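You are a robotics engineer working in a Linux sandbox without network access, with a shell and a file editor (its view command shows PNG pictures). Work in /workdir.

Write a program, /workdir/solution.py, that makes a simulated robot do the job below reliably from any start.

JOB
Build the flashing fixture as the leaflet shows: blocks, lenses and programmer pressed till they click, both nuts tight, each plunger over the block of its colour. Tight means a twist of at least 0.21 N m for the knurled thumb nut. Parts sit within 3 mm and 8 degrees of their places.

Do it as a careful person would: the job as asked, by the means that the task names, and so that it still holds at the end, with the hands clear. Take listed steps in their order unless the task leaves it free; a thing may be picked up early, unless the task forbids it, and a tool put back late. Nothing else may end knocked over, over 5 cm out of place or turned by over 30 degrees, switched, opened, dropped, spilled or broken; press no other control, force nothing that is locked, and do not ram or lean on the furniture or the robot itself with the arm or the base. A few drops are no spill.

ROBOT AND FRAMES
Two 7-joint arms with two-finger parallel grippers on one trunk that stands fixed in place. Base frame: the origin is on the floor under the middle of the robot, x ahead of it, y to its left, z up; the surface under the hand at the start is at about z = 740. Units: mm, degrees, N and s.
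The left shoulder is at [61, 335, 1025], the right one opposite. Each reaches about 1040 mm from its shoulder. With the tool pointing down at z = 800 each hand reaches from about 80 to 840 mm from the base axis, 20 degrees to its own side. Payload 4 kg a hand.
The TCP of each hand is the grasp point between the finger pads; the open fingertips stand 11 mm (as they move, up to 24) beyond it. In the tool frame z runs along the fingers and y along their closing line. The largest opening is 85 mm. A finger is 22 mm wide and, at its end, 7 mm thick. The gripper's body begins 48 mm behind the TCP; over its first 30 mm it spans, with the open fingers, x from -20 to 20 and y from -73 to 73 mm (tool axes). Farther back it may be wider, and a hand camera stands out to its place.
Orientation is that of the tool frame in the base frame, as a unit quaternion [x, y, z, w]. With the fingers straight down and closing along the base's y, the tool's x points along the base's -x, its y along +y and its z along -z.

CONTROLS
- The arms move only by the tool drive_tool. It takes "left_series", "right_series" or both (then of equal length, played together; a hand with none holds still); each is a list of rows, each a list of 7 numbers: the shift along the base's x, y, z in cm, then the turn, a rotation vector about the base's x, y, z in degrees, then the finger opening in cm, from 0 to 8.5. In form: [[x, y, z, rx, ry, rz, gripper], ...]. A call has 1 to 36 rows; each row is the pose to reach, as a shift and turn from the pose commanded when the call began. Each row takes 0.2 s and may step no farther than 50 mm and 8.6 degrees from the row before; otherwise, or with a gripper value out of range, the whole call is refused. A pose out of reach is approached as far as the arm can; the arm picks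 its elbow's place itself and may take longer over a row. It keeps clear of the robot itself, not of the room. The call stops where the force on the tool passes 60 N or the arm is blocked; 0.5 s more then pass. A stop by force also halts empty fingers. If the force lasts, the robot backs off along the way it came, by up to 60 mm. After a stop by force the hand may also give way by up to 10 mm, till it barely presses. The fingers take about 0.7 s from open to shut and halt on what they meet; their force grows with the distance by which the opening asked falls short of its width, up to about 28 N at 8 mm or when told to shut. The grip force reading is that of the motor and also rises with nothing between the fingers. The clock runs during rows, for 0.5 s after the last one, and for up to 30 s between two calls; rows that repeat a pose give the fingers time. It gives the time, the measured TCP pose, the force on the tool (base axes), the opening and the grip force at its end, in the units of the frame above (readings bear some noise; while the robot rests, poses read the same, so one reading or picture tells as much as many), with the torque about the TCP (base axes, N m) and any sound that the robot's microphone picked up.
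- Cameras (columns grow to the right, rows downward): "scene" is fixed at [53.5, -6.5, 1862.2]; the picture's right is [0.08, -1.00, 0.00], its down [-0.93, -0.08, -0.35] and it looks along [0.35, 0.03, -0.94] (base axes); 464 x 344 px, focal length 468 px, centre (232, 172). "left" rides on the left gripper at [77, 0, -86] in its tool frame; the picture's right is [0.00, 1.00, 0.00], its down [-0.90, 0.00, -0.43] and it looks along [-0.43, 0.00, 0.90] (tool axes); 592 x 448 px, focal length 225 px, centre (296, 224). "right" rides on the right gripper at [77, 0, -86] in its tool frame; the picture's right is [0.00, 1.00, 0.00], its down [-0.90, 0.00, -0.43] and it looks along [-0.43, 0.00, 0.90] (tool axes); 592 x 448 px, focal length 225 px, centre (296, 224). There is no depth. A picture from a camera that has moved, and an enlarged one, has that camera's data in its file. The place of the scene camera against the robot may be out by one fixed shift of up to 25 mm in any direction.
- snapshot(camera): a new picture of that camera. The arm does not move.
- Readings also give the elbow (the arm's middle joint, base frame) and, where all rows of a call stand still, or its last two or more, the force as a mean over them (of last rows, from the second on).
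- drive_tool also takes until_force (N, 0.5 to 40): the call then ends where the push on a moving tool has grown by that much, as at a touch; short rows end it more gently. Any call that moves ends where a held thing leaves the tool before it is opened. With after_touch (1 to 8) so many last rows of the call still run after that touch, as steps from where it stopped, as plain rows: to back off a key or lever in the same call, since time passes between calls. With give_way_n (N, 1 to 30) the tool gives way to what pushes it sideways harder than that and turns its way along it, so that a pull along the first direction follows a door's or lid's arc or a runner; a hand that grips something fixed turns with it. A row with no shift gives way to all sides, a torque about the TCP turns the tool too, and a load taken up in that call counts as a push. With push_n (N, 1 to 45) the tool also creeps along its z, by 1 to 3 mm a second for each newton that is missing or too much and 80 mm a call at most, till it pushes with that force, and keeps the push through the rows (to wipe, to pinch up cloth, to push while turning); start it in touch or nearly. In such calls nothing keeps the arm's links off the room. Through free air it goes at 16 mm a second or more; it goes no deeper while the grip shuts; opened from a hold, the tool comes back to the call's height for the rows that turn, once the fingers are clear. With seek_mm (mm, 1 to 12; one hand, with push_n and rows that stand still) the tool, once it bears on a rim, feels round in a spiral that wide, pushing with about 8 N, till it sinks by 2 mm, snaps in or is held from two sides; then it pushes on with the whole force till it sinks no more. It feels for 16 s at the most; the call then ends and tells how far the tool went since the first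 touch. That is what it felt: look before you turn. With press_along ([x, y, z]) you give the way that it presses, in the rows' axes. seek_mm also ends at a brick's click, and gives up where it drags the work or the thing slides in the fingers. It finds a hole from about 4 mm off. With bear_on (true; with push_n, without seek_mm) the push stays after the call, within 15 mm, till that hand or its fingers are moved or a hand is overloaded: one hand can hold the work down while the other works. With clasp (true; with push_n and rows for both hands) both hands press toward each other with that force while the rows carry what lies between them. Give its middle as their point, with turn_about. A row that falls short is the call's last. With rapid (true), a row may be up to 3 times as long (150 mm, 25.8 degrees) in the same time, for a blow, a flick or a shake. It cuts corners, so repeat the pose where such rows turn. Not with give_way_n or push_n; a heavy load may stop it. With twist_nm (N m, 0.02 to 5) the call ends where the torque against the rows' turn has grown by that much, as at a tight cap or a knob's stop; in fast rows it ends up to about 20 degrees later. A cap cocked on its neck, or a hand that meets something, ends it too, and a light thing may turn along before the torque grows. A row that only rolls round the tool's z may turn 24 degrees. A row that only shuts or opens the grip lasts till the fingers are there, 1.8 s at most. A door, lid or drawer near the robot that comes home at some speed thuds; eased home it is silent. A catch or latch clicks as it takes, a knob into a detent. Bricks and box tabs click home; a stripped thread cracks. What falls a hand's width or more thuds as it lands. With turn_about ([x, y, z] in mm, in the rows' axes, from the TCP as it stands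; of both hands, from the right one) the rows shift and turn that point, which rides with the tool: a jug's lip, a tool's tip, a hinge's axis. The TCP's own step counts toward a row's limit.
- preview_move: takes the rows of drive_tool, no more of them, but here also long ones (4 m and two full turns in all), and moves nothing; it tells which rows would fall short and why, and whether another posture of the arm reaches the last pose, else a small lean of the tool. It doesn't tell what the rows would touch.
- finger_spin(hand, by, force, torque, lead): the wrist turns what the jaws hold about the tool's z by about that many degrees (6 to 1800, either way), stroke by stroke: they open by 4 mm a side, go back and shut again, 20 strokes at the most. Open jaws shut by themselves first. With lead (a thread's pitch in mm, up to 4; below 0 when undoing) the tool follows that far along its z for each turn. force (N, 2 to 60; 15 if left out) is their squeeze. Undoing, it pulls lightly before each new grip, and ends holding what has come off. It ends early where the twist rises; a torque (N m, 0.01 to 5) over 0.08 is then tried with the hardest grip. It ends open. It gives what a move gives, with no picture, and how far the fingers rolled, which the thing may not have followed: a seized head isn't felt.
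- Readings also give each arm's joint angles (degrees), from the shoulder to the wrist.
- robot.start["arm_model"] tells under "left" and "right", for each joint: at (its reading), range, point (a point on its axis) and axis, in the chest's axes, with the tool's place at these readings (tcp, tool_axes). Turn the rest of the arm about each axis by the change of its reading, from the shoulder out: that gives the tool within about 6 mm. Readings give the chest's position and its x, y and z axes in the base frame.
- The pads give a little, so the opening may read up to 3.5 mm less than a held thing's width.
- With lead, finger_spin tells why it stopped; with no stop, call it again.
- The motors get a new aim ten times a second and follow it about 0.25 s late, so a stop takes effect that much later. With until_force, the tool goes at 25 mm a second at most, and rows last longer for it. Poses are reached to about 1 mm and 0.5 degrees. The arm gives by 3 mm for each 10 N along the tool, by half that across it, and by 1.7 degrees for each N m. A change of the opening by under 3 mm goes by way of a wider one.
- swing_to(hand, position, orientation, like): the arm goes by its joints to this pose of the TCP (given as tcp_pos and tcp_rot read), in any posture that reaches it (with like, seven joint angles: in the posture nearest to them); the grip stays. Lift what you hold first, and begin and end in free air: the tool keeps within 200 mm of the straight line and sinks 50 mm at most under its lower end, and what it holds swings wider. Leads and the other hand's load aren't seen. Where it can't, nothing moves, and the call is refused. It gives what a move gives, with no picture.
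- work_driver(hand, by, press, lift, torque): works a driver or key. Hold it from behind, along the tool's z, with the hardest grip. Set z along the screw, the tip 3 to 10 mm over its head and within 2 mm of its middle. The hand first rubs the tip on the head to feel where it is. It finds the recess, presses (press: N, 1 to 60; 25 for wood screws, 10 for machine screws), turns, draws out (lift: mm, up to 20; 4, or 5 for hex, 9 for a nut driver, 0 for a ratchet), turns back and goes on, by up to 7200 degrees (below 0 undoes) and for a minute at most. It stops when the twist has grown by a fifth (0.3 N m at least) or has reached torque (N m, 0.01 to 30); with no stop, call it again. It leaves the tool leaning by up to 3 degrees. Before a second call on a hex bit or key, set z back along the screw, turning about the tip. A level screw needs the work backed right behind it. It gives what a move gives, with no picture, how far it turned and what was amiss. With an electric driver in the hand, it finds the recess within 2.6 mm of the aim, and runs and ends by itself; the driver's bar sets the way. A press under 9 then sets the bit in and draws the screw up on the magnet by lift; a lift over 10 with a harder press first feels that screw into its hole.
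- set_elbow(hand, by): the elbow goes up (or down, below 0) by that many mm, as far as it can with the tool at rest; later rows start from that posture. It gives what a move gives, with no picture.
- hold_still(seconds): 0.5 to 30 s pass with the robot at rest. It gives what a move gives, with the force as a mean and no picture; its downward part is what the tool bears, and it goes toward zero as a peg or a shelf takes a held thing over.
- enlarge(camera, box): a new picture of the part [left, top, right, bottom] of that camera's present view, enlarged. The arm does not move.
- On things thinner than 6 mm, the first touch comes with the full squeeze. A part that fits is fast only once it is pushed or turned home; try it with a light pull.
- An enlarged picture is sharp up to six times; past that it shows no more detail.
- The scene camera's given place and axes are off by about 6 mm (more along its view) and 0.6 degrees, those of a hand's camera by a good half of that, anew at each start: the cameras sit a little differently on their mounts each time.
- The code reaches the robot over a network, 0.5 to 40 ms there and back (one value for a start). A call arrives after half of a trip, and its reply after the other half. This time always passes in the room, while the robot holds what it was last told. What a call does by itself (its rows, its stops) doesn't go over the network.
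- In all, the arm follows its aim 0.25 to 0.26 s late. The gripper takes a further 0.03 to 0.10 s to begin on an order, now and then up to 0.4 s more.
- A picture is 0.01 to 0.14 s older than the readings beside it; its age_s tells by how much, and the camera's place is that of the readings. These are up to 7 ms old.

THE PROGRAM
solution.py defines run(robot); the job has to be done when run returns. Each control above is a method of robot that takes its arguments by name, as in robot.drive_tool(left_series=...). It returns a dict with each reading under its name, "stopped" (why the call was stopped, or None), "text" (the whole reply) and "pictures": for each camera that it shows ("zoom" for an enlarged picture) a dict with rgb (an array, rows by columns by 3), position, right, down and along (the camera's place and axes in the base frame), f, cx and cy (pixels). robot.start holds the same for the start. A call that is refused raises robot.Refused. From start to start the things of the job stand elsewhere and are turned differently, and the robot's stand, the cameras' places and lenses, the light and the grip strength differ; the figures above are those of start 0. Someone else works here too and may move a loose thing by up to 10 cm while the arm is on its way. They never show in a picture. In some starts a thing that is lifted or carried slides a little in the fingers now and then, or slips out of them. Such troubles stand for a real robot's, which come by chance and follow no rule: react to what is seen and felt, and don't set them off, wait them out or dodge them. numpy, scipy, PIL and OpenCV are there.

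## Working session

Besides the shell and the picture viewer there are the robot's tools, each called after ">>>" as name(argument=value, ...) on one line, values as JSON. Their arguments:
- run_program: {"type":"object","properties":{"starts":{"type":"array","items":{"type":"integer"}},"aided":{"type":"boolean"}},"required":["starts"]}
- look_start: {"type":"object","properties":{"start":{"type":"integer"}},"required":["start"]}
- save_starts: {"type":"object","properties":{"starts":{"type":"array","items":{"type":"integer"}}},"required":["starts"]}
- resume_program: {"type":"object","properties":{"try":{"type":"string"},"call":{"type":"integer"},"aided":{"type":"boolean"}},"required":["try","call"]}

Start 0 reads:
clock: 0.0
left_tcp_pos: [533.8, 101.3, 1008.0]
left_tcp_rot: [0.0, 1.0, 0.0, 0.0]
left_force: [0.4, -0.2, 0.0]
left_torque: [0.01, 0.0, 0.0]
left_finger_gap: 85.1
left_grip_force: 0.1
left_joint angles: [9.7, 34.6, -29.7, 70.1, 16.6, 79.5, 142.0]
left_elbow: [294.2, 297.0, 1372.5]
right_tcp_pos: [519.7, -502.6, 1028.8]
right_tcp_rot: [0.0, 1.0, 0.0, 0.0]
right_force: [0.2, -0.2, -0.5]
right_torque: [0.02, -0.02, -0.01]
right_finger_gap: 85.2
right_grip_force: 0.0
right_joint angles: [7.2, 30.3, 47.6, 77.4, -22.1, 81.7, -140.5]
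right_elbow: [276.5, -311.4, 1384.9]
chest position: [0.1, 0.2, 1024.7]
chest axes: [[1.0, 0.0004, 0.0], [-0.0004, 1.0, 0.0], [0.0, 0.0, 1.0]]
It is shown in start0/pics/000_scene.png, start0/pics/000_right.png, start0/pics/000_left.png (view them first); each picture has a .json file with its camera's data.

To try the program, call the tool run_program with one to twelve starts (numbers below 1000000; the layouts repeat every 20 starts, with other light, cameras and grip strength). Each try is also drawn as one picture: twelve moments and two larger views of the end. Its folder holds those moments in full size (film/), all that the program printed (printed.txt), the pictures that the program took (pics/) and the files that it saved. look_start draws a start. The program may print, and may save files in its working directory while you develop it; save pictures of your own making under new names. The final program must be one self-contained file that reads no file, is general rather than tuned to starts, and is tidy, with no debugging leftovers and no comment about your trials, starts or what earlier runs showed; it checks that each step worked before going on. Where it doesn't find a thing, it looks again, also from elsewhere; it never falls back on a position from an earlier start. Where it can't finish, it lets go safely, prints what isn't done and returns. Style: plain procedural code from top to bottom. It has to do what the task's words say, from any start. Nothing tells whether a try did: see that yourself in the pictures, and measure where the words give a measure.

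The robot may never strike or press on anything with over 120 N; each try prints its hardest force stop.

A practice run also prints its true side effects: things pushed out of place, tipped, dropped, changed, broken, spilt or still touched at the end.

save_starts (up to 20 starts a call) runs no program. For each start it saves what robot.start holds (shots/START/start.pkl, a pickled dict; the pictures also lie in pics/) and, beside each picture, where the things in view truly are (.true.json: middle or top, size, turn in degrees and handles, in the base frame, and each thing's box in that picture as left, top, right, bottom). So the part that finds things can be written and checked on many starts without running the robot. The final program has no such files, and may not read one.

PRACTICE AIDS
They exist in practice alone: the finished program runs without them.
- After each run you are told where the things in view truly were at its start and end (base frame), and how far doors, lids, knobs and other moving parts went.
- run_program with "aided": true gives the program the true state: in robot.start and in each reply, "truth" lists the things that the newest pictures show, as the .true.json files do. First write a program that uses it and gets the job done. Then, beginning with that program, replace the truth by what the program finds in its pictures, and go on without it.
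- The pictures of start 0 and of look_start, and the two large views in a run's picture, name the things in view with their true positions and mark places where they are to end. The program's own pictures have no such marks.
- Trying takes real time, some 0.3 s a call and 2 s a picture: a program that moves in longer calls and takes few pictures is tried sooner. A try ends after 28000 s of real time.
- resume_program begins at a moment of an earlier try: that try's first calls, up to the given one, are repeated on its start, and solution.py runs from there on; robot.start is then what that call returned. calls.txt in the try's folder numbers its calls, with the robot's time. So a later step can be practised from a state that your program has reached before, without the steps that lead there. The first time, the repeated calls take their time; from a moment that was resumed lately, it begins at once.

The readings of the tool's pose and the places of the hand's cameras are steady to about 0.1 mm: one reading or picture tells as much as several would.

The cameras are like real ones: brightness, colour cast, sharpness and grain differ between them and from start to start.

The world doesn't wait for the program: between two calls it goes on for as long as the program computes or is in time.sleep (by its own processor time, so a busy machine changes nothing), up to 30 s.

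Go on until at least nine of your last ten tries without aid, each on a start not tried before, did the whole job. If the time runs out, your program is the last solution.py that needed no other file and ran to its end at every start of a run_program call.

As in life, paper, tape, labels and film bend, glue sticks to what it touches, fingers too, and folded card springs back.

```bash
cd /workdir; ls -laR . | head -50; cat start0/pics/*.json; nproc; free -g
```

```text
.:
total 16
drwxr-xr-x  4 agent agent 4096 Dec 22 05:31 .
drwxr-xr-x 22 root  root  4096 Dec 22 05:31 ..
drwxr-xr-x  2 agent agent 4096 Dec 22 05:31 pics
drwxr-xr-x  3 agent agent 4096 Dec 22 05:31 start0

./pics:
total 8
drwxr-xr-x 2 agent agent 4096 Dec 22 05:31 .
drwxr-xr-x 4 agent agent 4096 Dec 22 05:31 ..

./start0:
total 12
drwxr-xr-x 3 agent agent 4096 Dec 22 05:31 .
drwxr-xr-x 4 agent agent 4096 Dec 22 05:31 ..
drwxr-xr-x 2 agent agent 4096 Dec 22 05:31 pics

./start0/pics:
total 912
drwxr-xr-x 2 agent agent   4096 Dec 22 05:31 .
drwxr-xr-x 3 agent agent   4096 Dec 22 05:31 ..
-rw-r--r-- 1 agent agent    194 Jan  1  1970 000_left.json
-rw-r--r-- 1 agent agent 335967 Jan  1  1970 000_left.png
-rw-r--r-- 1 agent agent    194 Jan  1  1970 000_right.json
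-rw-r--r-- 1 agent agent 335696 Jan  1  1970 000_right.png
-rw-r--r-- 1 agent agent    193 Jan  1  1970 000_scene.json
-rw-r--r-- 1 agent agent 235245 Jan  1  1970 000_scene.png
{"position": [457.3, 102.1, 1094.2], "right": [-0.0012, 1.0, -0.0004], "down": [0.9027, 0.0013, 0.4303], "along": [0.4303, 0.0001, -0.9027], "f": 224.7, "cx": 296.0, "cy": 224.0, "age_s": 0.038}{"position": [443.2, -502.8, 1114.3], "right": [-0.0011, 1.0, -0.0002], "down": [0.9026, 0.001, 0.4305], "along": [0.4305, 0.0002, -0.9026], "f": 224.7, "cx": 296.0, "cy": 224.0, "age_s": 0.036}{"position": [53.5, -6.5, 1862.2], "right": [0.0835, -0.9965, 0.0], "down": [-0.9338, -0.0782, -0.349], "along": [0.3478, 0.0291, -0.9371], "f": 468.1, "cx": 232.0, "cy": 172.0, "age_s": 0.019}2
               total        used        free      shared  buff/cache   available
Mem:               3           0           3           0           0           3
Swap:              0           0           0
```

View /workdir/start0/pics/000_scene.png

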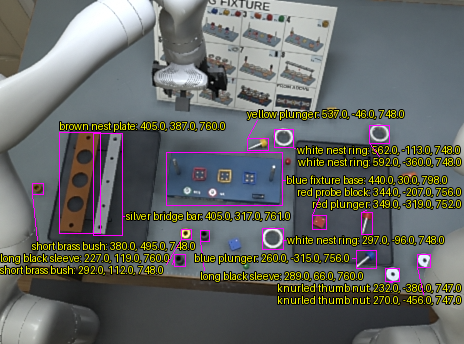

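View /workdir/start0/pics/000_right.png

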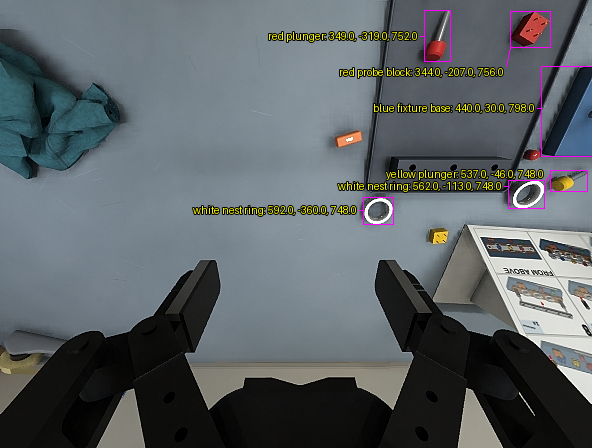

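View /workdir/start0/pics/000_left.png

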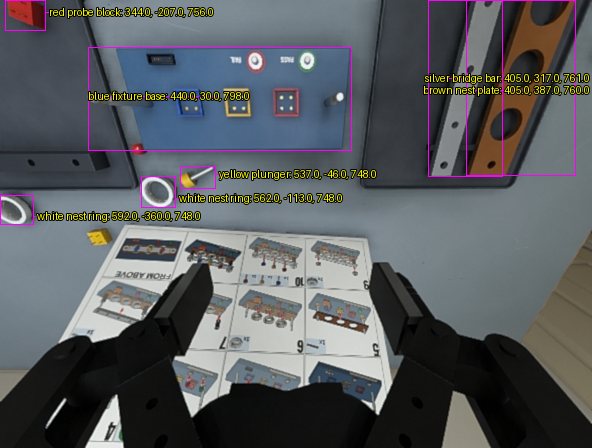

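>>> save_starts(starts=[0,1,2,3,4,5,6,7,8,9,10,11,12,13,14,15,16,17,18,19])

```text
shots/0: start.pkl, pics/000_scene.true.json, pics/000_right.true.json, pics/000_left.true.json
shots/1: start.pkl, pics/000_scene.true.json, pics/000_right.true.json, pics/000_left.true.json
shots/2: start.pkl, pics/000_scene.true.json, pics/000_right.true.json, pics/000_left.true.json
shots/3: start.pkl, pics/000_scene.true.json, pics/000_right.true.json, pics/000_left.true.json
shots/4: start.pkl, pics/000_scene.true.json, pics/000_right.true.json, pics/000_left.true.json
shots/5: start.pkl, pics/000_scene.true.json, pics/000_right.true.json, pics/000_left.true.json
shots/6: start.pkl, pics/000_scene.true.json, pics/000_right.true.json, pics/000_left.true.json
shots/7: start.pkl, pics/000_scene.true.json, pics/000_right.true.json, pics/000_left.true.json
shots/8: start.pkl, pics/000_scene.true.json, pics/000_right.true.json, pics/000_left.true.json
shots/9: start.pkl, pics/000_scene.true.json, pics/000_right.true.json, pics/000_left.true.json
shots/10: start.pkl, pics/000_scene.true.json, pics/000_right.true.json, pics/000_left.true.json
shots/11: start.pkl, pics/000_scene.true.json, pics/000_right.true.json, pics/000_left.true.json
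shots/12: start.pkl, pics/000_scene.true.json, pics/000_right.true.json, pics/000_left.true.json
shots/13: start.pkl, pics/000_scene.true.json, pics/000_right.true.json, pics/000_left.true.json
shots/14: start.pkl, pics/000_scene.true.json, pics/000_right.true.json, pics/000_left.true.json
shots/15: start.pkl, pics/000_scene.true.json, pics/000_right.true.json, pics/000_left.true.json
shots/16: start.pkl, pics/000_scene.true.json, pics/000_right.true.json, pics/000_left.true.json
shots/17: start.pkl, pics/000_scene.true.json, pics/000_right.true.json, pics/000_left.true.json
shots/18: start.pkl, pics/000_scene.true.json, pics/000_right.true.json, pics/000_left.true.json
shots/19: start.pkl, pics/000_scene.true.json, pics/000_right.true.json, pics/000_left.true.json
```

```bash
cd /workdir; ls -R shots | head -30; cat shots/0/pics/*scene*.true.json; python3 -c "
import pickle
s=pickle.load(open('shots/0/start.pkl','rb'))
for k,v in s.items():
    if k!='pictures': print(k,v)
"; python3 -c "import cv2,scipy,numpy,sys;print(cv2.__version__,scipy.__version__,numpy.__version__,sys.version)"; pip list 2>/dev/null
```

```text
shots:
0
1
10
11
12
13
14
15
16
17
18
19
2
3
4
5
6
7
8
9

shots/0:
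pics
start.pkl

shots/0/pics:
000_left.json
000_left.png
000_left.true.json
{"time_s": 0.0, "things": [{"name": "blue fixture base", "centre": [440.0, 30.0, 798.0], "size": [280.0, 116.0, 116.0], "yaw": -90.0, "tilt": 0, "foot_top_z": [740.0, 856.0], "box": [166, 152, 282, 205]}, {"name": "brown nest plate", "centre": [405.0, 387.0, 760.0], "size": [260.0, 54.0, 8.0], "yaw": 0.0, "tilt": 0, "foot_top_z": [756.0, 764.0], "box": [59, 132, 100, 233]}, {"name": "silver bridge bar", "centre": [405.0, 317.0, 761.0], "size": [260.0, 28.0, 10.0], "yaw": 0.0, "tilt": 0, "foot_top_z": [756.0, 766.0], "box": [93, 133, 122, 235]}, {"name": "short brass bush", "centre": [380.0, 495.0, 748.0], "size": [22.0, 22.0, 16.0], "yaw": 174.0, "tilt": 0, "foot_top_z": [740.0, 756.0], "box": [32, 183, 43, 194]}, {"name": "long black sleeve", "centre": [227.0, 119.0, 760.0], "size": [20.0, 20.0, 40.0], "yaw": 140.0, "tilt": 0, "foot_top_z": [740.0, 780.0], "box": [174, 254, 185, 266]}, {"name": "short brass bush", "centre": [292.0, 112.0, 748.0], "size": [22.0, 22.0, 16.0], "yaw": 152.0, "tilt": 0, "foot_top_z": [740.0, 756.0], "box": [181, 229, 191, 239]}, {"name": "long black sleeve", "centre": [289.0, 66.0, 760.0], "size": [20.0, 20.0, 40.0], "yaw": 140.0, "tilt": 0, "foot_top_z": [740.0, 780.0], "box": [200, 230, 209, 241]}, {"name": "white nest ring", "centre": [297.0, -96.0, 748.0], "size": [48.0, 48.0, 16.0], "yaw": -105.0, "tilt": 0, "foot_top_z": [740.0, 756.0], "box": [262, 228, 283, 249]}, {"name": "red plunger", "centre": [349.0, -319.0, 752.0], "size": [22.0, 22.0, 52.0], "yaw": 75.0, "tilt": 79, "foot_top_z": [735.0, 770.0], "box": [361, 212, 372, 234]}, {"name": "white nest ring", "centre": [562.0, -113.0, 748.0], "size": [48.0, 48.0, 16.0], "yaw": 82.0, "tilt": 0, "foot_top_z": [740.0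, 756.0], "box": [274, 129, 293, 147]}, {"name": "yellow plunger", "centre": [537.0, -46.0, 748.0], "size": [22.0, 22.0, 52.0], "yaw": 24.0, "tilt": 79, "foot_top_z": [733.0, 764.0], "box": [247, 138, 268, 150]}, {"name": "white nest ring", "centre": [592.0, -360.0, 748.0], "size": [48.0, 48.0, 16.0], "yaw": -139.0, "tilt": 0, "foot_top_z": [740.0, 756.0], "box": [369, 125, 389, 143]}, {"name": "blue plunger", "centre": [260.0, -315.0, 756.0], "size": [22.0, 22.0, 52.0], "yaw": 42.0, "tilt": 92, "foot_top_z": [742.0, 769.0], "box": [356, 250, 376, 268]}, {"name": "knurled thumb nut", "centre": [232.0, -380.0, 747.0], "size": [30.0, 30.0, 15.0], "yaw": -69.0, "tilt": 0, "foot_top_z": [740.0, 755.0], "box": [385, 268, 399, 281]}, {"name": "knurled thumb nut", "centre": [270.0, -456.0, 747.0], "size": [30.0, 30.0, 15.0], "yaw": -136.0, "tilt": 0, "foot_top_z": [740.0, 755.0], "box": [417, 254, 430, 267]}, {"name": "red probe block", "centre": [344.0, -207.0, 756.0], "size": [24.0, 24.0, 25.0], "yaw": 68.0, "tilt": 0, "foot_top_z": [744.0, 769.0], "box": [312, 215, 326, 229]}]}stopped None
text clock: 0.0
left_tcp_pos: [533.8, 101.3, 1008.0]
left_tcp_rot: [0.0, 1.0, 0.0, 0.0]
left_force: [0.4, -0.2, 0.0]
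left_torque: [0.01, 0.0, 0.0]
left_finger_gap: 85.1
left_grip_force: 0.1
left_joint angles: [9.7, 34.6, -29.7, 70.1, 16.6, 79.5, 142.0]
left_elbow: [294.2, 297.0, 1372.5]
right_tcp_pos: [519.7, -502.6, 1028.8]
right_tcp_rot: [0.0, 1.0, 0.0, 0.0]
right_force: [0.2, -0.2, -0.5]
right_torque: [0.02, -0.02, -0.01]
right_finger_gap: 85.2
right_grip_force: 0.0
right_joint angles: [7.2, 30.3, 47.6, 77.4, -22.1, 81.7, -140.5]
right_elbow: [276.5, -311.4, 1384.9]
chest position: [0.1, 0.2, 1024.7]
chest axes: [[1.0, 0.0004, 0.0], [-0.0004, 1.0, 0.0], [0.0, 0.0, 1.0]]
clock 0.0
left_tcp_pos [533.8, 101.3, 1008.0]
left_tcp_rot [0.0, 1.0, 0.0, 0.0]
left_force [0.4, -0.2, 0.0]
left_torque [0.01, 0.0, 0.0]
left_finger_gap 85.1
left_grip_force 0.1
left_joint angles [9.7, 34.6, -29.7, 70.1, 16.6, 79.5, 142.0]
left_elbow [294.2, 297.0, 1372.5]
right_tcp_pos [519.7, -502.6, 1028.8]
right_tcp_rot [0.0, 1.0, 0.0, 0.0]
right_force [0.2, -0.2, -0.5]
right_torque [0.02, -0.02, -0.01]
right_finger_gap 85.2
right_grip_force 0.0
right_joint angles [7.2, 30.3, 47.6, 77.4, -22.1, 81.7, -140.5]
right_elbow [276.5, -311.4, 1384.9]
chest position [0.1, 0.2, 1024.7]
chest axes [[1.0, 0.0004, 0.0], [-0.0004, 1.0, 0.0], [0.0, 0.0, 1.0]]
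arm_model {'left': {'at': [9.67, 34.57, -29.69, 70.07, 16.6, 79.47, 142.04], 'range': [[-175.0, 175.0], [-126.0, 126.0], [-175.0, 175.0], [2.0, 145.0], [-175.0, 175.0], [-117.0, 117.0], [-175.0, 175.0]], 'point': [[60.0, 330.0, -128.4], [60.9, 335.3, 0.0], [179.7, 321.5, 173.2], [293.8, 296.5, 348.3], [452.0, 165.5, 312.0], [534.0, 101.3, 292.6], [533.9, 101.1, 125.2]], 'axis': [[0.0, 0.0, -1.0], [0.1679, 0.9858, 0.0], [0.5593, -0.0953, 0.8234], [0.5479, 0.7879, -0.281], [0.7754, -0.6044, -0.1827], [0.6148, 0.7887, -0.0001], [0.0, -0.0001, -1.0]], 'slides': [False, False, False, False, False, False, False], 'tcp': [533.9, 101.1, -16.9], 'tool_axes': [[-1.0, -0.0004, 0.0], [-0.0004, 1.0, -0.0001], [0.0, -0.0001, -1.0]]}, 'right': {'at': [7.23, 30.31, 47.55, 77.37, -22.1, 81.75, -140.52], 'range': [[-175.0, 175.0], [-126.0, 126.0], [-175.0, 175.0], [2.0, 145.0], [-175.0, 175.0], [-117.0, 117.0], [-175.0, 175.0]], 'point': [[60.0, -330.0, -128.4], [60.7, -335.3, 0.0], [166.8, -328.3, 181.6], [275.6, -310.1, 360.9], [438.4, -436.4, 328.6], [519.5, -502.9, 313.3], [519.6, -502.8, 145.9]], 'axis': [[0.0, 0.0, 1.0], [-0.1259, 0.992, 0.0], [-0.5007, -0.0635, -0.8633], [0.547, 0.7498, -0.3724], [-0.7642, 0.6288, 0.1436], [0.6354, 0.7722, 0.0], [0.0, 0.0, 1.0]], 'slides': [False, False, False, False, False, False, False], 'tcp': [519.6, -502.8, 3.8], 'tool_axes': [[-1.0, -0.0005, 0.0], [-0.0005, 1.0, 0.0], [0.0, 0.0, -1.0]]}}
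4.12.0 1.16.1 2.3.5 3.13.15 (main, Aug  5 2026, 12:25:43) [GCC 15.3.0]
```

```bash
cd /workdir; cat > m.py <<'E'
import sys,cv2,numpy as np
def montage(files,out,cols=4,scale=1):
    ims=[cv2.imread(f) for f in files]
    h=max(i.shape[0] for i in ims);w=max(i.shape[1] for i in ims)
    rows=(len(ims)+cols-1)//cols
    M=np.zeros((rows*h,cols*w,3),np.uint8)
    for k,i in enumerate(ims):
        M[k//cols*h:k//cols*h+i.shape[0],k%cols*w:k%cols*w+i.shape[1]]=i
        cv2.putText(M,files[k][-28:],(k%cols*w+3,k//cols*h+12),0,0.4,(0,255,255),1)
    if scale!=1: M=cv2.resize(M,None,fx=scale,fy=scale,interpolation=cv2.INTER_AREA if scale<1 else cv2.INTER_CUBIC)
    cv2.imwrite(out,M)
if __name__=='__main__':
    montage(sys.argv[4:],sys.argv[1],int(sys.argv[2]),float(sys.argv[3]))
E
python3 m.py a.png 4 1 shots/{0..11}/pics/000_scene.png; python3 m.py b.png 4 1 shots/{12..19}/pics/000_scene.png
python3 - <<'E'
import json,glob
for s in range(20):
    T={}
    for c in ['scene','left','right']:
        for t in json.load(open(f'shots/{s}/pics/000_{c}.true.json'))['things']:
            T[(t['name'],tuple(t['centre']))]=t
    if s<3:
        for t in T.values(): print(s,t)
    print(s,len(T),[ (t['centre'],t['yaw']) for t in T.values() if 'base' in t['name']])
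E
```

```text
0 {'name': 'blue fixture base', 'centre': [440.0, 30.0, 798.0], 'size': [280.0, 116.0, 116.0], 'yaw': -90.0, 'tilt': 0, 'foot_top_z': [740.0, 856.0], 'box': [541, 66, 592, 156]}
0 {'name': 'brown nest plate', 'centre': [405.0, 387.0, 760.0], 'size': [260.0, 54.0, 8.0], 'yaw': 0.0, 'tilt': 0, 'foot_top_z': [756.0, 764.0]}
0 {'name': 'silver bridge bar', 'centre': [405.0, 317.0, 761.0], 'size': [260.0, 28.0, 10.0], 'yaw': 0.0, 'tilt': 0, 'foot_top_z': [756.0, 766.0]}
0 {'name': 'short brass bush', 'centre': [380.0, 495.0, 748.0], 'size': [22.0, 22.0, 16.0], 'yaw': 174.0, 'tilt': 0, 'foot_top_z': [740.0, 756.0]}
0 {'name': 'long black sleeve', 'centre': [227.0, 119.0, 760.0], 'size': [20.0, 20.0, 40.0], 'yaw': 140.0, 'tilt': 0, 'foot_top_z': [740.0, 780.0]}
0 {'name': 'short brass bush', 'centre': [292.0, 112.0, 748.0], 'size': [22.0, 22.0, 16.0], 'yaw': 152.0, 'tilt': 0, 'foot_top_z': [740.0, 756.0]}
0 {'name': 'long black sleeve', 'centre': [289.0, 66.0, 760.0], 'size': [20.0, 20.0, 40.0], 'yaw': 140.0, 'tilt': 0, 'foot_top_z': [740.0, 780.0]}
0 {'name': 'white nest ring', 'centre': [297.0, -96.0, 748.0], 'size': [48.0, 48.0, 16.0], 'yaw': -105.0, 'tilt': 0, 'foot_top_z': [740.0, 756.0]}
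0 {'name': 'red plunger', 'centre': [349.0, -319.0, 752.0], 'size': [22.0, 22.0, 52.0], 'yaw': 75.0, 'tilt': 79, 'foot_top_z': [735.0, 770.0], 'box': [424, 10, 450, 61]}
0 {'name': 'white nest ring', 'centre': [562.0, -113.0, 748.0], 'size': [48.0, 48.0, 16.0], 'yaw': 82.0, 'tilt': 0, 'foot_top_z': [740.0, 756.0], 'box': [508, 180, 544, 208]}
0 {'name': 'yellow plunger', 'centre': [537.0, -46.0, 748.0], 'size': [22.0, 22.0, 52.0], 'yaw': 24.0, 'tilt': 79, 'foot_top_z': [733.0, 764.0], 'box': [550, 170, 587, 191]}
0 {'name': 'white nest ring', 'centre': [592.0, -360.0, 748.0], 'size': [48.0, 48.0, 16.0], 'yaw': -139.0, 'tilt': 0, 'foot_top_z': [740.0, 756.0], 'box': [363, 197, 393, 224]}
0 {'name': 'blue plunger', 'centre': [260.0, -315.0, 756.0], 'size': [22.0, 22.0, 52.0], 'yaw': 42.0, 'tilt': 92, 'foot_top_z': [742.0, 769.0]}
0 {'name': 'knurled thumb nut', 'centre': [232.0, -380.0, 747.0], 'size': [30.0, 30.0, 15.0], 'yaw': -69.0, 'tilt': 0, 'foot_top_z': [740.0, 755.0]}
0 {'name': 'knurled thumb nut', 'centre': [270.0, -456.0, 747.0], 'size': [30.0, 30.0, 15.0], 'yaw': -136.0, 'tilt': 0, 'foot_top_z': [740.0, 755.0]}
0 {'name': 'red probe block', 'centre': [344.0, -207.0, 756.0], 'size': [24.0, 24.0, 25.0], 'yaw': 68.0, 'tilt': 0, 'foot_top_z': [744.0, 769.0], 'box': [510, 11, 550, 47]}
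0 16 [([440.0, 30.0, 798.0], -90.0)]
1 {'name': 'blue fixture base', 'centre': [490.0, 130.0, 798.0], 'size': [280.0, 116.0, 116.0], 'yaw': -90.0, 'tilt': 0, 'foot_top_z': [740.0, 856.0], 'box': [423, 134, 592, 208]}
1 {'name': 'brown nest plate', 'centre': [448.0, 505.0, 760.0], 'size': [260.0, 54.0, 8.0], 'yaw': 2.0, 'tilt': 0, 'foot_top_z': [756.0, 764.0]}
1 {'name': 'silver bridge bar', 'centre': [450.0, 435.0, 761.0], 'size': [260.0, 28.0, 10.0], 'yaw': 2.0, 'tilt': 0, 'foot_top_z': [756.0, 766.0]}
1 {'name': 'short brass bush', 'centre': [400.0, 186.0, 748.0], 'size': [22.0, 22.0, 16.0], 'yaw': -5.0, 'tilt': 0, 'foot_top_z': [740.0, 756.0], 'box': [566, 103, 592, 120]}
1 {'name': 'long black sleeve', 'centre': [664.0, 388.0, 760.0], 'size': [20.0, 20.0, 40.0], 'yaw': 57.0, 'tilt': 0, 'foot_top_z': [740.0, 780.0]}
1 {'name': 'short brass bush', 'centre': [610.0, 105.0, 748.0], 'size': [22.0, 22.0, 16.0], 'yaw': -140.0, 'tilt': 0, 'foot_top_z': [740.0, 756.0], 'box': [468, 228, 486, 243]}
1 {'name': 'long black sleeve', 'centre': [378.0, 266.0, 760.0], 'size': [20.0, 20.0, 40.0], 'yaw': -30.0, 'tilt': 0, 'foot_top_z': [740.0, 780.0]}
1 {'name': 'white nest ring', 'centre': [511.0, -83.0, 752.0], 'size': [48.0, 48.0, 16.0], 'yaw': 17.0, 'tilt': 0, 'foot_top_z': [744.0, 760.0], 'box': [373, 170, 404, 199]}
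1 {'name': 'red plunger', 'centre': [612.0, 22.0, 748.0], 'size': [22.0, 22.0, 52.0], 'yaw': -45.0, 'tilt': 79, 'foot_top_z': [733.0, 764.0], 'box': [421, 225, 439, 245]}
1 {'name': 'white nest ring', 'centre': [323.0, -233.0, 752.0], 'size': [48.0, 48.0, 16.0], 'yaw': -57.0, 'tilt': 1, 'foot_top_z': [744.0, 761.0], 'box': [281, 19, 318, 67]}
1 {'name': 'yellow plunger', 'centre': [359.0, 97.0, 748.0], 'size': [22.0, 22.0, 52.0], 'yaw': -25.0, 'tilt': 79, 'foot_top_z': [733.0, 764.0], 'box': [514, 61, 545, 90]}
1 {'name': 'white nest ring', 'centre': [656.0, -222.0, 748.0], 'size': [48.0, 48.0, 16.0], 'yaw': -5.0, 'tilt': 0, 'foot_top_z': [740.0, 756.0], 'box': [291, 244, 315, 268]}
1 {'name': 'blue plunger', 'centre': [295.0, -73.0, 756.0], 'size': [22.0, 22.0, 52.0], 'yaw': 102.0, 'tilt': 94, 'foot_top_z': [744.0, 769.0], 'box': [416, 0, 437, 45]}
1 {'name': 'knurled thumb nut', 'centre': [356.0, -7.0, 747.0], 'size': [30.0, 30.0, 15.0], 'yaw': 17.0, 'tilt': 0, 'foot_top_z': [740.0, 755.0], 'box': [448, 61, 475, 88]}
1 {'name': 'knurled thumb nut', 'centre': [447.0, -349.0, 747.0], 'size': [30.0, 30.0, 15.0], 'yaw': -173.0, 'tilt': 0, 'foot_top_z': [740.0, 755.0], 'box': [214, 132, 235, 153]}
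1 {'name': 'red probe block', 'centre': [345.0, -60.0, 756.0], 'size': [24.0, 24.0, 25.0], 'yaw': -91.0, 'tilt': 0, 'foot_top_z': [744.0, 769.0], 'box': [413, 53, 440, 77]}
1 16 [([490.0, 130.0, 798.0], -90.0)]
2 {'name': 'blue fixture base', 'centre': [440.0, -20.0, 798.0], 'size': [280.0, 116.0, 116.0], 'yaw': -90.0, 'tilt': 0, 'foot_top_z': [740.0, 856.0], 'box': [446, 138, 592, 203]}
2 {'name': 'brown nest plate', 'centre': [409.0, 362.0, 760.0], 'size': [260.0, 54.0, 8.0], 'yaw': -8.0, 'tilt': 0, 'foot_top_z': [756.0, 764.0]}
2 {'name': 'silver bridge bar', 'centre': [400.0, 292.0, 761.0], 'size': [260.0, 28.0, 10.0], 'yaw': -8.0, 'tilt': 0, 'foot_top_z': [756.0, 766.0]}
2 {'name': 'short brass bush', 'centre': [321.0, 61.0, 748.0], 'size': [22.0, 22.0, 16.0], 'yaw': 133.0, 'tilt': 0, 'foot_top_z': [740.0, 756.0]}
2 {'name': 'long black sleeve', 'centre': [551.0, -33.0, 760.0], 'size': [20.0, 20.0, 40.0], 'yaw': 83.0, 'tilt': 0, 'foot_top_z': [740.0, 780.0], 'box': [492, 218, 519, 236]}
2 {'name': 'short brass bush', 'centre': [243.0, -33.0, 748.0], 'size': [22.0, 22.0, 16.0], 'yaw': -9.0, 'tilt': 0, 'foot_top_z': [740.0, 756.0], 'box': [568, 28, 592, 50]}
2 {'name': 'long black sleeve', 'centre': [567.0, 148.0, 760.0], 'size': [20.0, 20.0, 40.0], 'yaw': 80.0, 'tilt': 0, 'foot_top_z': [740.0, 780.0], 'box': [573, 225, 592, 240]}
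2 {'name': 'white nest ring', 'centre': [592.0, -287.0, 748.0], 'size': [48.0, 48.0, 16.0], 'yaw': 139.0, 'tilt': 0, 'foot_top_z': [740.0, 756.0], 'box': [365, 231, 389, 252]}
2 {'name': 'red plunger', 'centre': [295.0, -51.0, 748.0], 'size': [22.0, 22.0, 52.0], 'yaw': -151.0, 'tilt': 79, 'foot_top_z': [733.0, 764.0], 'box': [531, 64, 579, 91]}
2 {'name': 'white nest ring', 'centre': [470.0, -331.0, 752.0], 'size': [48.0, 48.0, 16.0], 'yaw': 117.0, 'tilt': 0, 'foot_top_z': [744.0, 760.0], 'box': [351, 174, 377, 200]}
2 {'name': 'yellow plunger', 'centre': [228.0, -216.0, 748.0], 'size': [22.0, 22.0, 52.0], 'yaw': -159.0, 'tilt': 79, 'foot_top_z': [733.0, 764.0], 'box': [442, 8, 487, 38]}
2 {'name': 'white nest ring', 'centre': [323.0, -226.0, 752.0], 'size': [48.0, 48.0, 16.0], 'yaw': 76.0, 'tilt': 0, 'foot_top_z': [744.0, 760.0], 'box': [424, 82, 458, 116]}
2 {'name': 'blue plunger', 'centre': [584.0, -213.0, 748.0], 'size': [22.0, 22.0, 52.0], 'yaw': -9.0, 'tilt': 79, 'foot_top_z': [733.0, 764.0], 'box': [398, 232, 422, 243]}
2 {'name': 'knurled thumb nut', 'centre': [298.0, -522.0, 747.0], 'size': [30.0, 30.0, 15.0], 'yaw': 24.0, 'tilt': 0, 'foot_top_z': [740.0, 755.0], 'box': [248, 71, 268, 94]}
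2 {'name': 'knurled thumb nut', 'centre': [616.0, -398.0, 747.0], 'size': [30.0, 30.0, 15.0], 'yaw': -121.0, 'tilt': 0, 'foot_top_z': [740.0, 755.0], 'box': [317, 244, 331, 257]}
2 {'name': 'red probe block', 'centre': [298.0, -290.0, 756.0], 'size': [24.0, 24.0, 25.0], 'yaw': -17.0, 'tilt': 0, 'foot_top_z': [744.0, 769.0], 'box': [392, 70, 416, 93]}
2 16 [([440.0, -20.0, 798.0], -90.0)]
3 16 [([490.0, 30.0, 798.0], -90.0)]
4 16 [([462.0, 206.0, 798.0], 35.0)]
5 16 [([490.0, 130.0, 798.0], -90.0)]
6 16 [([540.0, 180.0, 798.0], -90.0)]
7 16 [([640.0, 80.0, 798.0], -90.0)]
8 16 [([490.0, 130.0, 798.0], -90.0)]
9 16 [([490.0, 180.0, 798.0], -90.0)]
10 16 [([490.0, 130.0, 798.0], -90.0)]
11 16 [([488.0, 159.0, 798.0], 176.0)]
12 16 [([436.0, 115.0, 798.0], 85.0)]
13 16 [([440.0, 80.0, 798.0], -90.0)]
14 16 [([488.0, 122.0, 798.0], -180.0)]
15 16 [([540.0, 180.0, 798.0], -90.0)]
16 16 [([540.0, 180.0, 798.0], -90.0)]
17 16 [([490.0, 30.0, 798.0], -90.0)]
18 16 [([490.0, -20.0, 798.0], -90.0)]
19 16 [([440.0, 30.0, 798.0], -90.0)]
```

View /workdir/a.png

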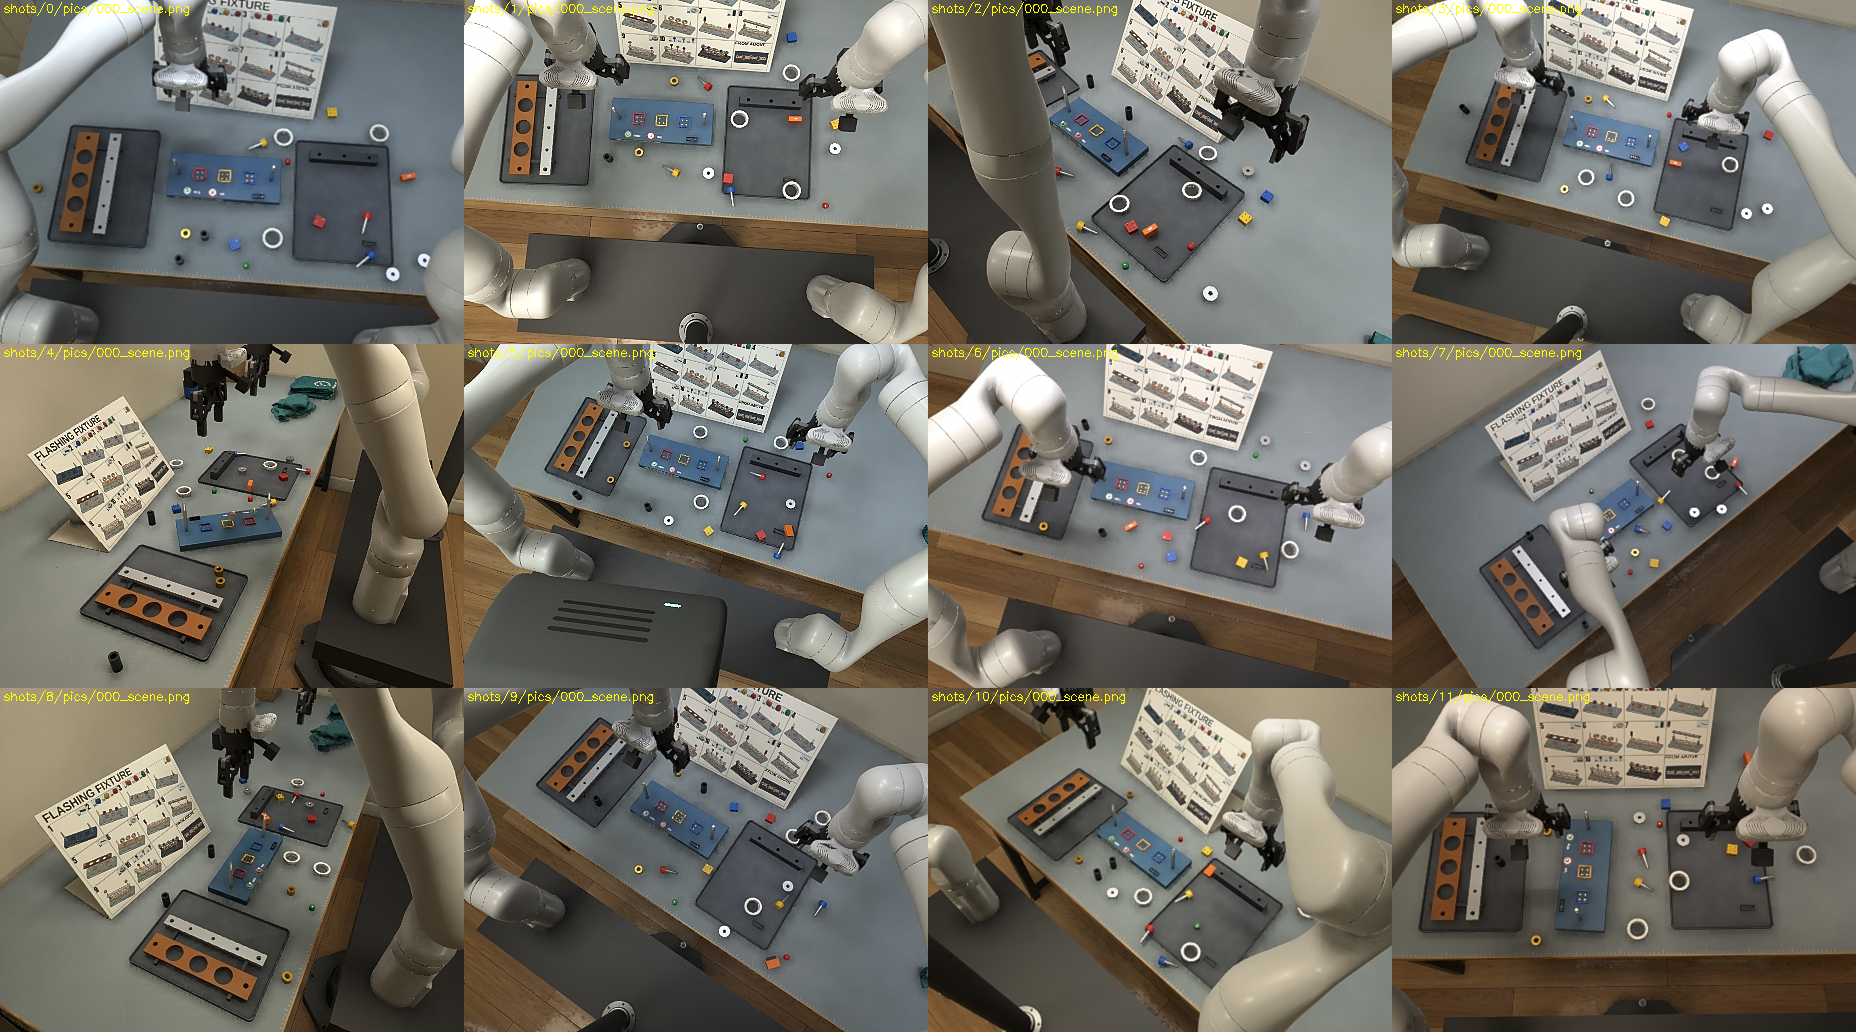

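View /workdir/b.png

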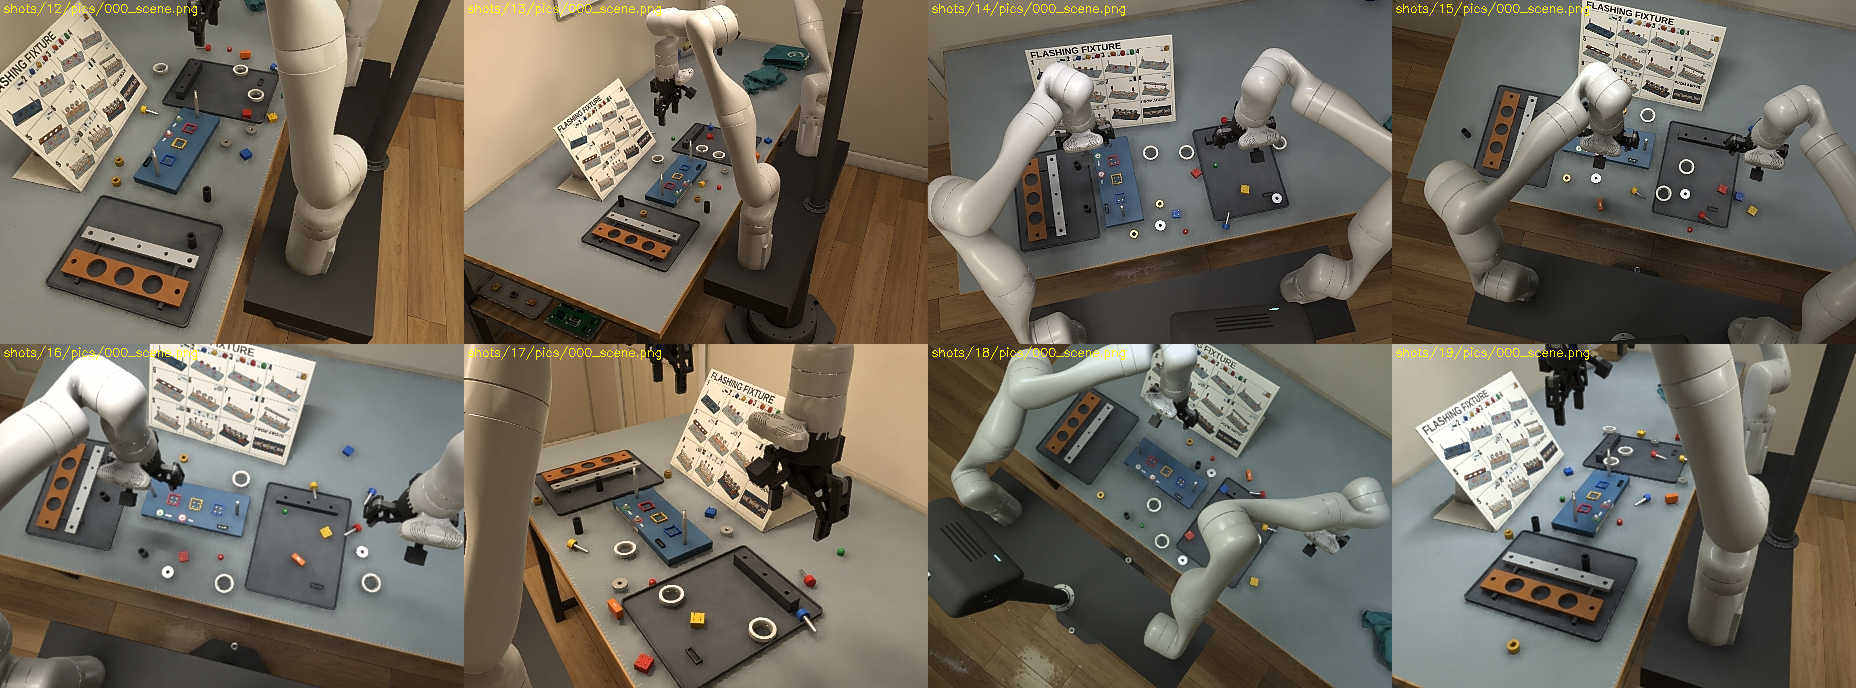

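```bash
cd /workdir; cat > solution.py <<'E'
import numpy as np, cv2
from scipy.spatial.transform import Rotation as R
def save(n,p): cv2.imwrite(n+'.png',p['rgb'][:,:,::-1])
def run(robot):
    s=robot.start
    print(s.get('truth'))
    print({k:(v.keys()) for k,v in s['pictures'].items()})
    # turn the left hand to look at the leaflet
    r=robot.drive_tool(left_series=[[-1.0*i,0,0,0,0,0,8.5] for i in range(1,4)])
    print(r['text']); print(r.keys(), r['pictures'].keys())
    Rw=R.from_euler('y',-20,degrees=True)*R.from_quat([0,1,0,0])
    r=robot.swing_to(hand='left',position=[520,0,1050],orientation=list(Rw.as_quat()))
    print(r['text'])
    r=robot.snapshot(camera='left')
    print(r['text'])
    Rw=R.from_euler('y',-75,degrees=True)*R.from_quat([1,0,0,0])
    try:
        r=robot.swing_to(hand='left',position=[560,0,960],orientation=list(Rw.as_quat()))
    except robot.Refused as e: print(e)
    print(r['text'])
    r=robot.snapshot(camera='left')
    for b in ([150,0,300,112],[290,0,440,112],[150,100,300,212],[290,100,440,212],[150,0,450,225]):
        r=robot.enlarge(camera='left',box=b)
        print(r['text'],{k:(v if k!='rgb' else v.shape) for k,v in r['pictures']['zoom'].items()})
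E
```

```text
(no output)
```

>>> run_program(starts=[0], aided=true)

```text
start 0: the program ran to its end; ended at 10 s after 10 calls; force stops 0; side effects: none; picture: runs/002_start0/film.png
truly, at the start (base frame, mm): blue fixture base middle [440.0, 30.0, 798.0], turned -90.0 degrees; brown nest plate middle [405.0, 387.0, 760.0], turned 0.0 degrees; silver bridge bar middle [405.0, 317.0, 761.0], turned 0.0 degrees; short brass bush middle [380.0, 495.0, 748.0], turned 174.0 degrees; long black sleeve middle [227.0, 119.0, 760.0], turned 140.0 degrees; short brass bush middle [292.0, 112.0, 748.0], turned 152.0 degrees; long black sleeve middle [289.0, 66.0, 760.0], turned 140.0 degrees; white nest ring middle [297.0, -96.0, 748.0], turned -105.0 degrees; red plunger middle [349.0, -319.0, 752.0], turned 75.0 degrees; white nest ring middle [562.0, -113.0, 748.0], turned 82.0 degrees; yellow plunger middle [537.0, -46.0, 748.0], turned 24.0 degrees; white nest ring middle [592.0, -360.0, 748.0], turned -139.0 degrees; blue plunger middle [260.0, -315.0, 756.0], turned 42.0 degrees; knurled thumb nut middle [232.0, -380.0, 747.0], turned -69.0 degrees; knurled thumb nut middle [270.0, -456.0, 747.0], turned -136.0 degrees; red probe block middle [344.0, -207.0, 756.0], turned 68.0 degrees
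truly, at the end (base frame, mm): blue fixture base middle [440.0, 30.0, 798.0], turned -90.0 degrees; brown nest plate middle [405.0, 387.0, 760.0], turned 0.0 degrees; silver bridge bar middle [405.0, 317.0, 761.0], turned 0.0 degrees; short brass bush middle [380.0, 495.0, 748.0], turned 174.0 degrees; white nest ring middle [297.0, -96.0, 748.0], turned -105.0 degrees; red plunger middle [349.0, -319.0, 752.0], turned 75.0 degrees; white nest ring middle [562.0, -113.0, 748.0], turned 82.0 degrees; yellow plunger middle [537.0, -46.0, 748.0], turned 24.0 degrees; white nest ring middle [592.0, -360.0, 748.0], turned -139.0 degrees; blue plunger middle [260.0, -315.0, 756.0], turned 42.0 degrees; knurled thumb nut middle [232.0, -380.0, 747.0], turned -69.0 degrees; knurled thumb nut middle [270.0, -456.0, 747.0], turned -136.0 degrees; red probe block middle [344.0, -207.0, 756.0], turned 68.0 degrees; yellow probe block middle [644.0, -238.0, 752.0], turned 7.0 degrees; blue probe block middle [275.0, -7.0, 752.0], turned 114.0 degrees; orange programmer middle [474.0, -425.0, 755.0], turned -74.0 degrees
right_joint angles: [7.2, 30.3, 47.5, 77.4, -22.1, 81.8, -140.5]
right_elbow: [276.5, -311.4, 1384.9]
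chest position: [0.1, 0.2, 1024.7]
chest axes: [[1.0, 0.0, 0.0], [0.0, 1.0, 0.0], [0.0, 0.0, 1.0]]
taken
clock: 9.7
left_tcp_pos: [559.8, -0.0, 960.5]
left_tcp_rot: [0.793, 0.001, 0.609, 0.0]
left_force: [-0.1, 0.3, -0.4]
left_torque: [0.03, -0.01, -0.01]
left_finger_gap: 85.1
left_grip_force: 0.0
left_joint angles: [73.1, 43.3, 20.5, 119.2, -65.4, -53.7, 11.4]
left_elbow: [149.5, 54.5, 1330.5]
right_tcp_pos: [519.6, -502.7, 1028.8]
right_tcp_rot: [-0.001, 1.0, 0.0, 0.0]
right_force: [-0.1, 0.2, -0.8]
right_torque: [-0.03, 0.01, -0.02]
right_finger_gap: 85.2
right_grip_force: 0.0
right_joint angles: [7.2, 30.3, 47.5, 77.4, -22.1, 81.8, -140.5]
right_elbow: [276.5, -311.4, 1384.9]
chest position: [0.1, 0.2, 1024.7]
chest axes: [[1.0, 0.0, 0.0], [0.0, 1.0, 0.0], [0.0, 0.0, 1.0]]
3.95 times; it has an f, cx and cy of its own {'position': array([4.9670e+02, 8.0000e-01, 1.0569e+03]), 'right': array([ 0.0012, -1.    ,  0.0019]), 'down': array([-0.6487, -0.0022, -0.761 ]), 'along': array([ 7.610e-01, -3.000e-04, -6.487e-01]), 'f': 886.8, 'cx': 576.2, 'cy': 884.1, 'age_s': 0.05, 'rgb': (448, 592, 3)}
3.95 times; it has an f, cx and cy of its own {'position': array([4.9670e+02, 8.0000e-01, 1.0569e+03]), 'right': array([ 0.0012, -1.    ,  0.0019]), 'down': array([-0.6487, -0.0022, -0.761 ]), 'along': array([ 7.610e-01, -3.000e-04, -6.487e-01]), 'f': 886.8, 'cx': 23.7, 'cy': 884.1, 'age_s': 0.023, 'rgb': (448, 592, 3)}
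3.95 times; it has an f, cx and cy of its own {'position': array([4.9670e+02, 8.0000e-01, 1.0569e+03]), 'right': array([ 0.0013, -1.    ,  0.0019]), 'down': array([-0.6487, -0.0023, -0.761 ]), 'along': array([ 7.610e-01, -3.000e-04, -6.487e-01]), 'f': 886.8, 'cx': 576.2, 'cy': 492.4, 'age_s': 0.04, 'rgb': (448, 592, 3)}
3.95 times; it has an f, cx and cy of its own {'position': array([4.9670e+02, 8.0000e-01, 1.0569e+03]), 'right': array([ 0.0013, -1.    ,  0.002 ]), 'down': array([-0.6487, -0.0023, -0.761 ]), 'along': array([ 7.610e-01, -3.000e-04, -6.487e-01]), 'f': 886.8, 'cx': 23.7, 'cy': 492.4, 'age_s': 0.023, 'rgb': (448, 592, 3)}
1.97 times; it has an f, cx and cy of its own {'position': array([4.9670e+02, 8.0000e-01, 1.0569e+03]), 'right': array([ 0.0014, -1.    ,  0.002 ]), 'down': array([-0.6487, -0.0024, -0.761 ]), 'along': array([ 7.610e-01, -3.000e-04, -6.487e-01]), 'f': 443.4, 'cx': 288.1, 'cy': 442.0, 'age_s': 0.04, 'rgb': (448, 592, 3)}
```

```bash
cd /workdir; ls -R runs/002_start0; cat runs/002_start0/calls.txt; head -c 6000 runs/002_start0/printed.txt | tail -c 2500; python3 m.py a.png 3 1 runs/002_start0/pics/*zoom*.png runs/002_start0/pics/*left.png
```

```text
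runs/002_start0:
calls.txt
film
film.png
pics
printed.txt
solution.py

runs/002_start0/film:
00_0s.png
01_0s.png
02_0s.png
03_10s.png
04_10s.png
05_10s.png
06_10s.png
07_10s.png
08_10s.png
09_10s.png
10_10s.png
11_10s.png

runs/002_start0/pics:
000_left.json
000_left.png
000_right.json
000_right.png
000_scene.json
000_scene.png
003_left.json
003_left.png
006_left.json
006_left.png
007_zoom.json
007_zoom.png
008_zoom.json
008_zoom.png
009_zoom.json
009_zoom.png
010_zoom.json
010_zoom.png
011_zoom.json
011_zoom.png
1 1.2 s drive_tool
2 2.8 s swing_to
3 2.9 s snapshot
4 9.7 s swing_to
5 9.7 s snapshot
6 9.8 s enlarge
7 9.8 s enlarge
8 9.9 s enlarge
9 9.9 s enlarge
10 10.0 s enlarge
oint angles', 'left_elbow', 'right_tcp_pos', 'right_tcp_rot', 'right_force', 'right_torque', 'right_finger_gap', 'right_grip_force', 'right_joint angles', 'right_elbow', "left joints allow a turn about the tool's z of", 'chest position', 'chest axes', 'truth', 'pictures']) dict_keys([])
clock: 2.8
left_tcp_pos: [520.4, 0.1, 1049.7]
left_tcp_rot: [-0.002, 0.985, -0.001, 0.172]
left_force: [0.4, 0.3, -0.2]
left_torque: [-0.02, -0.01, -0.02]
left_finger_gap: 85.1
left_grip_force: 0.1
left_joint angles: [26.1, 27.5, -27.2, 76.3, 29.4, 67.7, 121.9]
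left_elbow: [235.3, 250.6, 1398.9]
right_tcp_pos: [519.7, -502.8, 1028.7]
right_tcp_rot: [0.0, 1.0, 0.0, 0.0]
right_force: [0.9, -0.1, -0.3]
right_torque: [0.02, 0.0, 0.02]
right_finger_gap: 85.2
right_grip_force: 0.1
right_joint angles: [7.2, 30.3, 47.5, 77.4, -22.1, 81.8, -140.5]
right_elbow: [276.5, -311.4, 1384.9]
chest position: [0.1, 0.2, 1024.7]
chest axes: [[1.0, 0.0, 0.0], [0.0, 1.0, 0.0], [0.0, 0.0, 1.0]]
taken
clock: 9.7
left_tcp_pos: [559.8, -0.0, 960.5]
left_tcp_rot: [0.793, 0.001, 0.609, 0.0]
left_force: [-0.1, 0.3, -0.4]
left_torque: [0.03, -0.01, -0.01]
left_finger_gap: 85.1
left_grip_force: 0.0
left_joint angles: [73.1, 43.3, 20.5, 119.2, -65.4, -53.7, 11.4]
left_elbow: [149.5, 54.5, 1330.5]
right_tcp_pos: [519.6, -502.7, 1028.8]
right_tcp_rot: [-0.001, 1.0, 0.0, 0.0]
right_force: [-0.1, 0.2, -0.8]
right_torque: [-0.03, 0.01, -0.02]
right_finger_gap: 85.2
right_grip_force: 0.0
right_joint angles: [7.2, 30.3, 47.5, 77.4, -22.1, 81.8, -140.5]
right_elbow: [276.5, -311.4, 1384.9]
chest position: [0.1, 0.2, 1024.7]
chest axes: [[1.0, 0.0, 0.0], [0.0, 1.0, 0.0], [0.0, 0.0, 1.0]]
3.95 times; it has an f, cx and cy of its own {'position': array([4.9670e+02, 8.0000e-01, 1.0569e+03]), 'right': array([ 0.0012, -1.    ,  0.0019]), 'down': array([-0.6487, -0.0022, -0.761 ]), 'along': array([ 7.610e-01, -3.000e-04, -6.487e-01]), 'f': 886.8, 'cx': 576.2, 'cy': 884.1, 'age_s': 0.05, 'rgb': (448, 592, 3)}
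3.95 times; it has an f, cx and cy of its own {'position': array([4.9670e+02, 8.0000e-01, 1.0569e+03]), 'right': array([ 0.0012, -1.    ,  0.0019]), 'down': array([-0.6487, -0.0022, -0.761 ]), 'along': array([ 7.610e-01, -3.000e-04, -6.487e-01]), 'f': 886.8, 'cx': 23.7, 'cy': 884.1, 'age_s': 0.023, 'rgb': (448, 592, 3)}
3.95 times; it has an f, cx and cy of its own {'position': array([4.9670e+02, 8.0000e-01, 1.0569e+03]), 'right': array([ 0.0013, -1.    ,  0.0019]), 'down': array([-0.6487, -0.0023, -0.761 ]), 'alon
```

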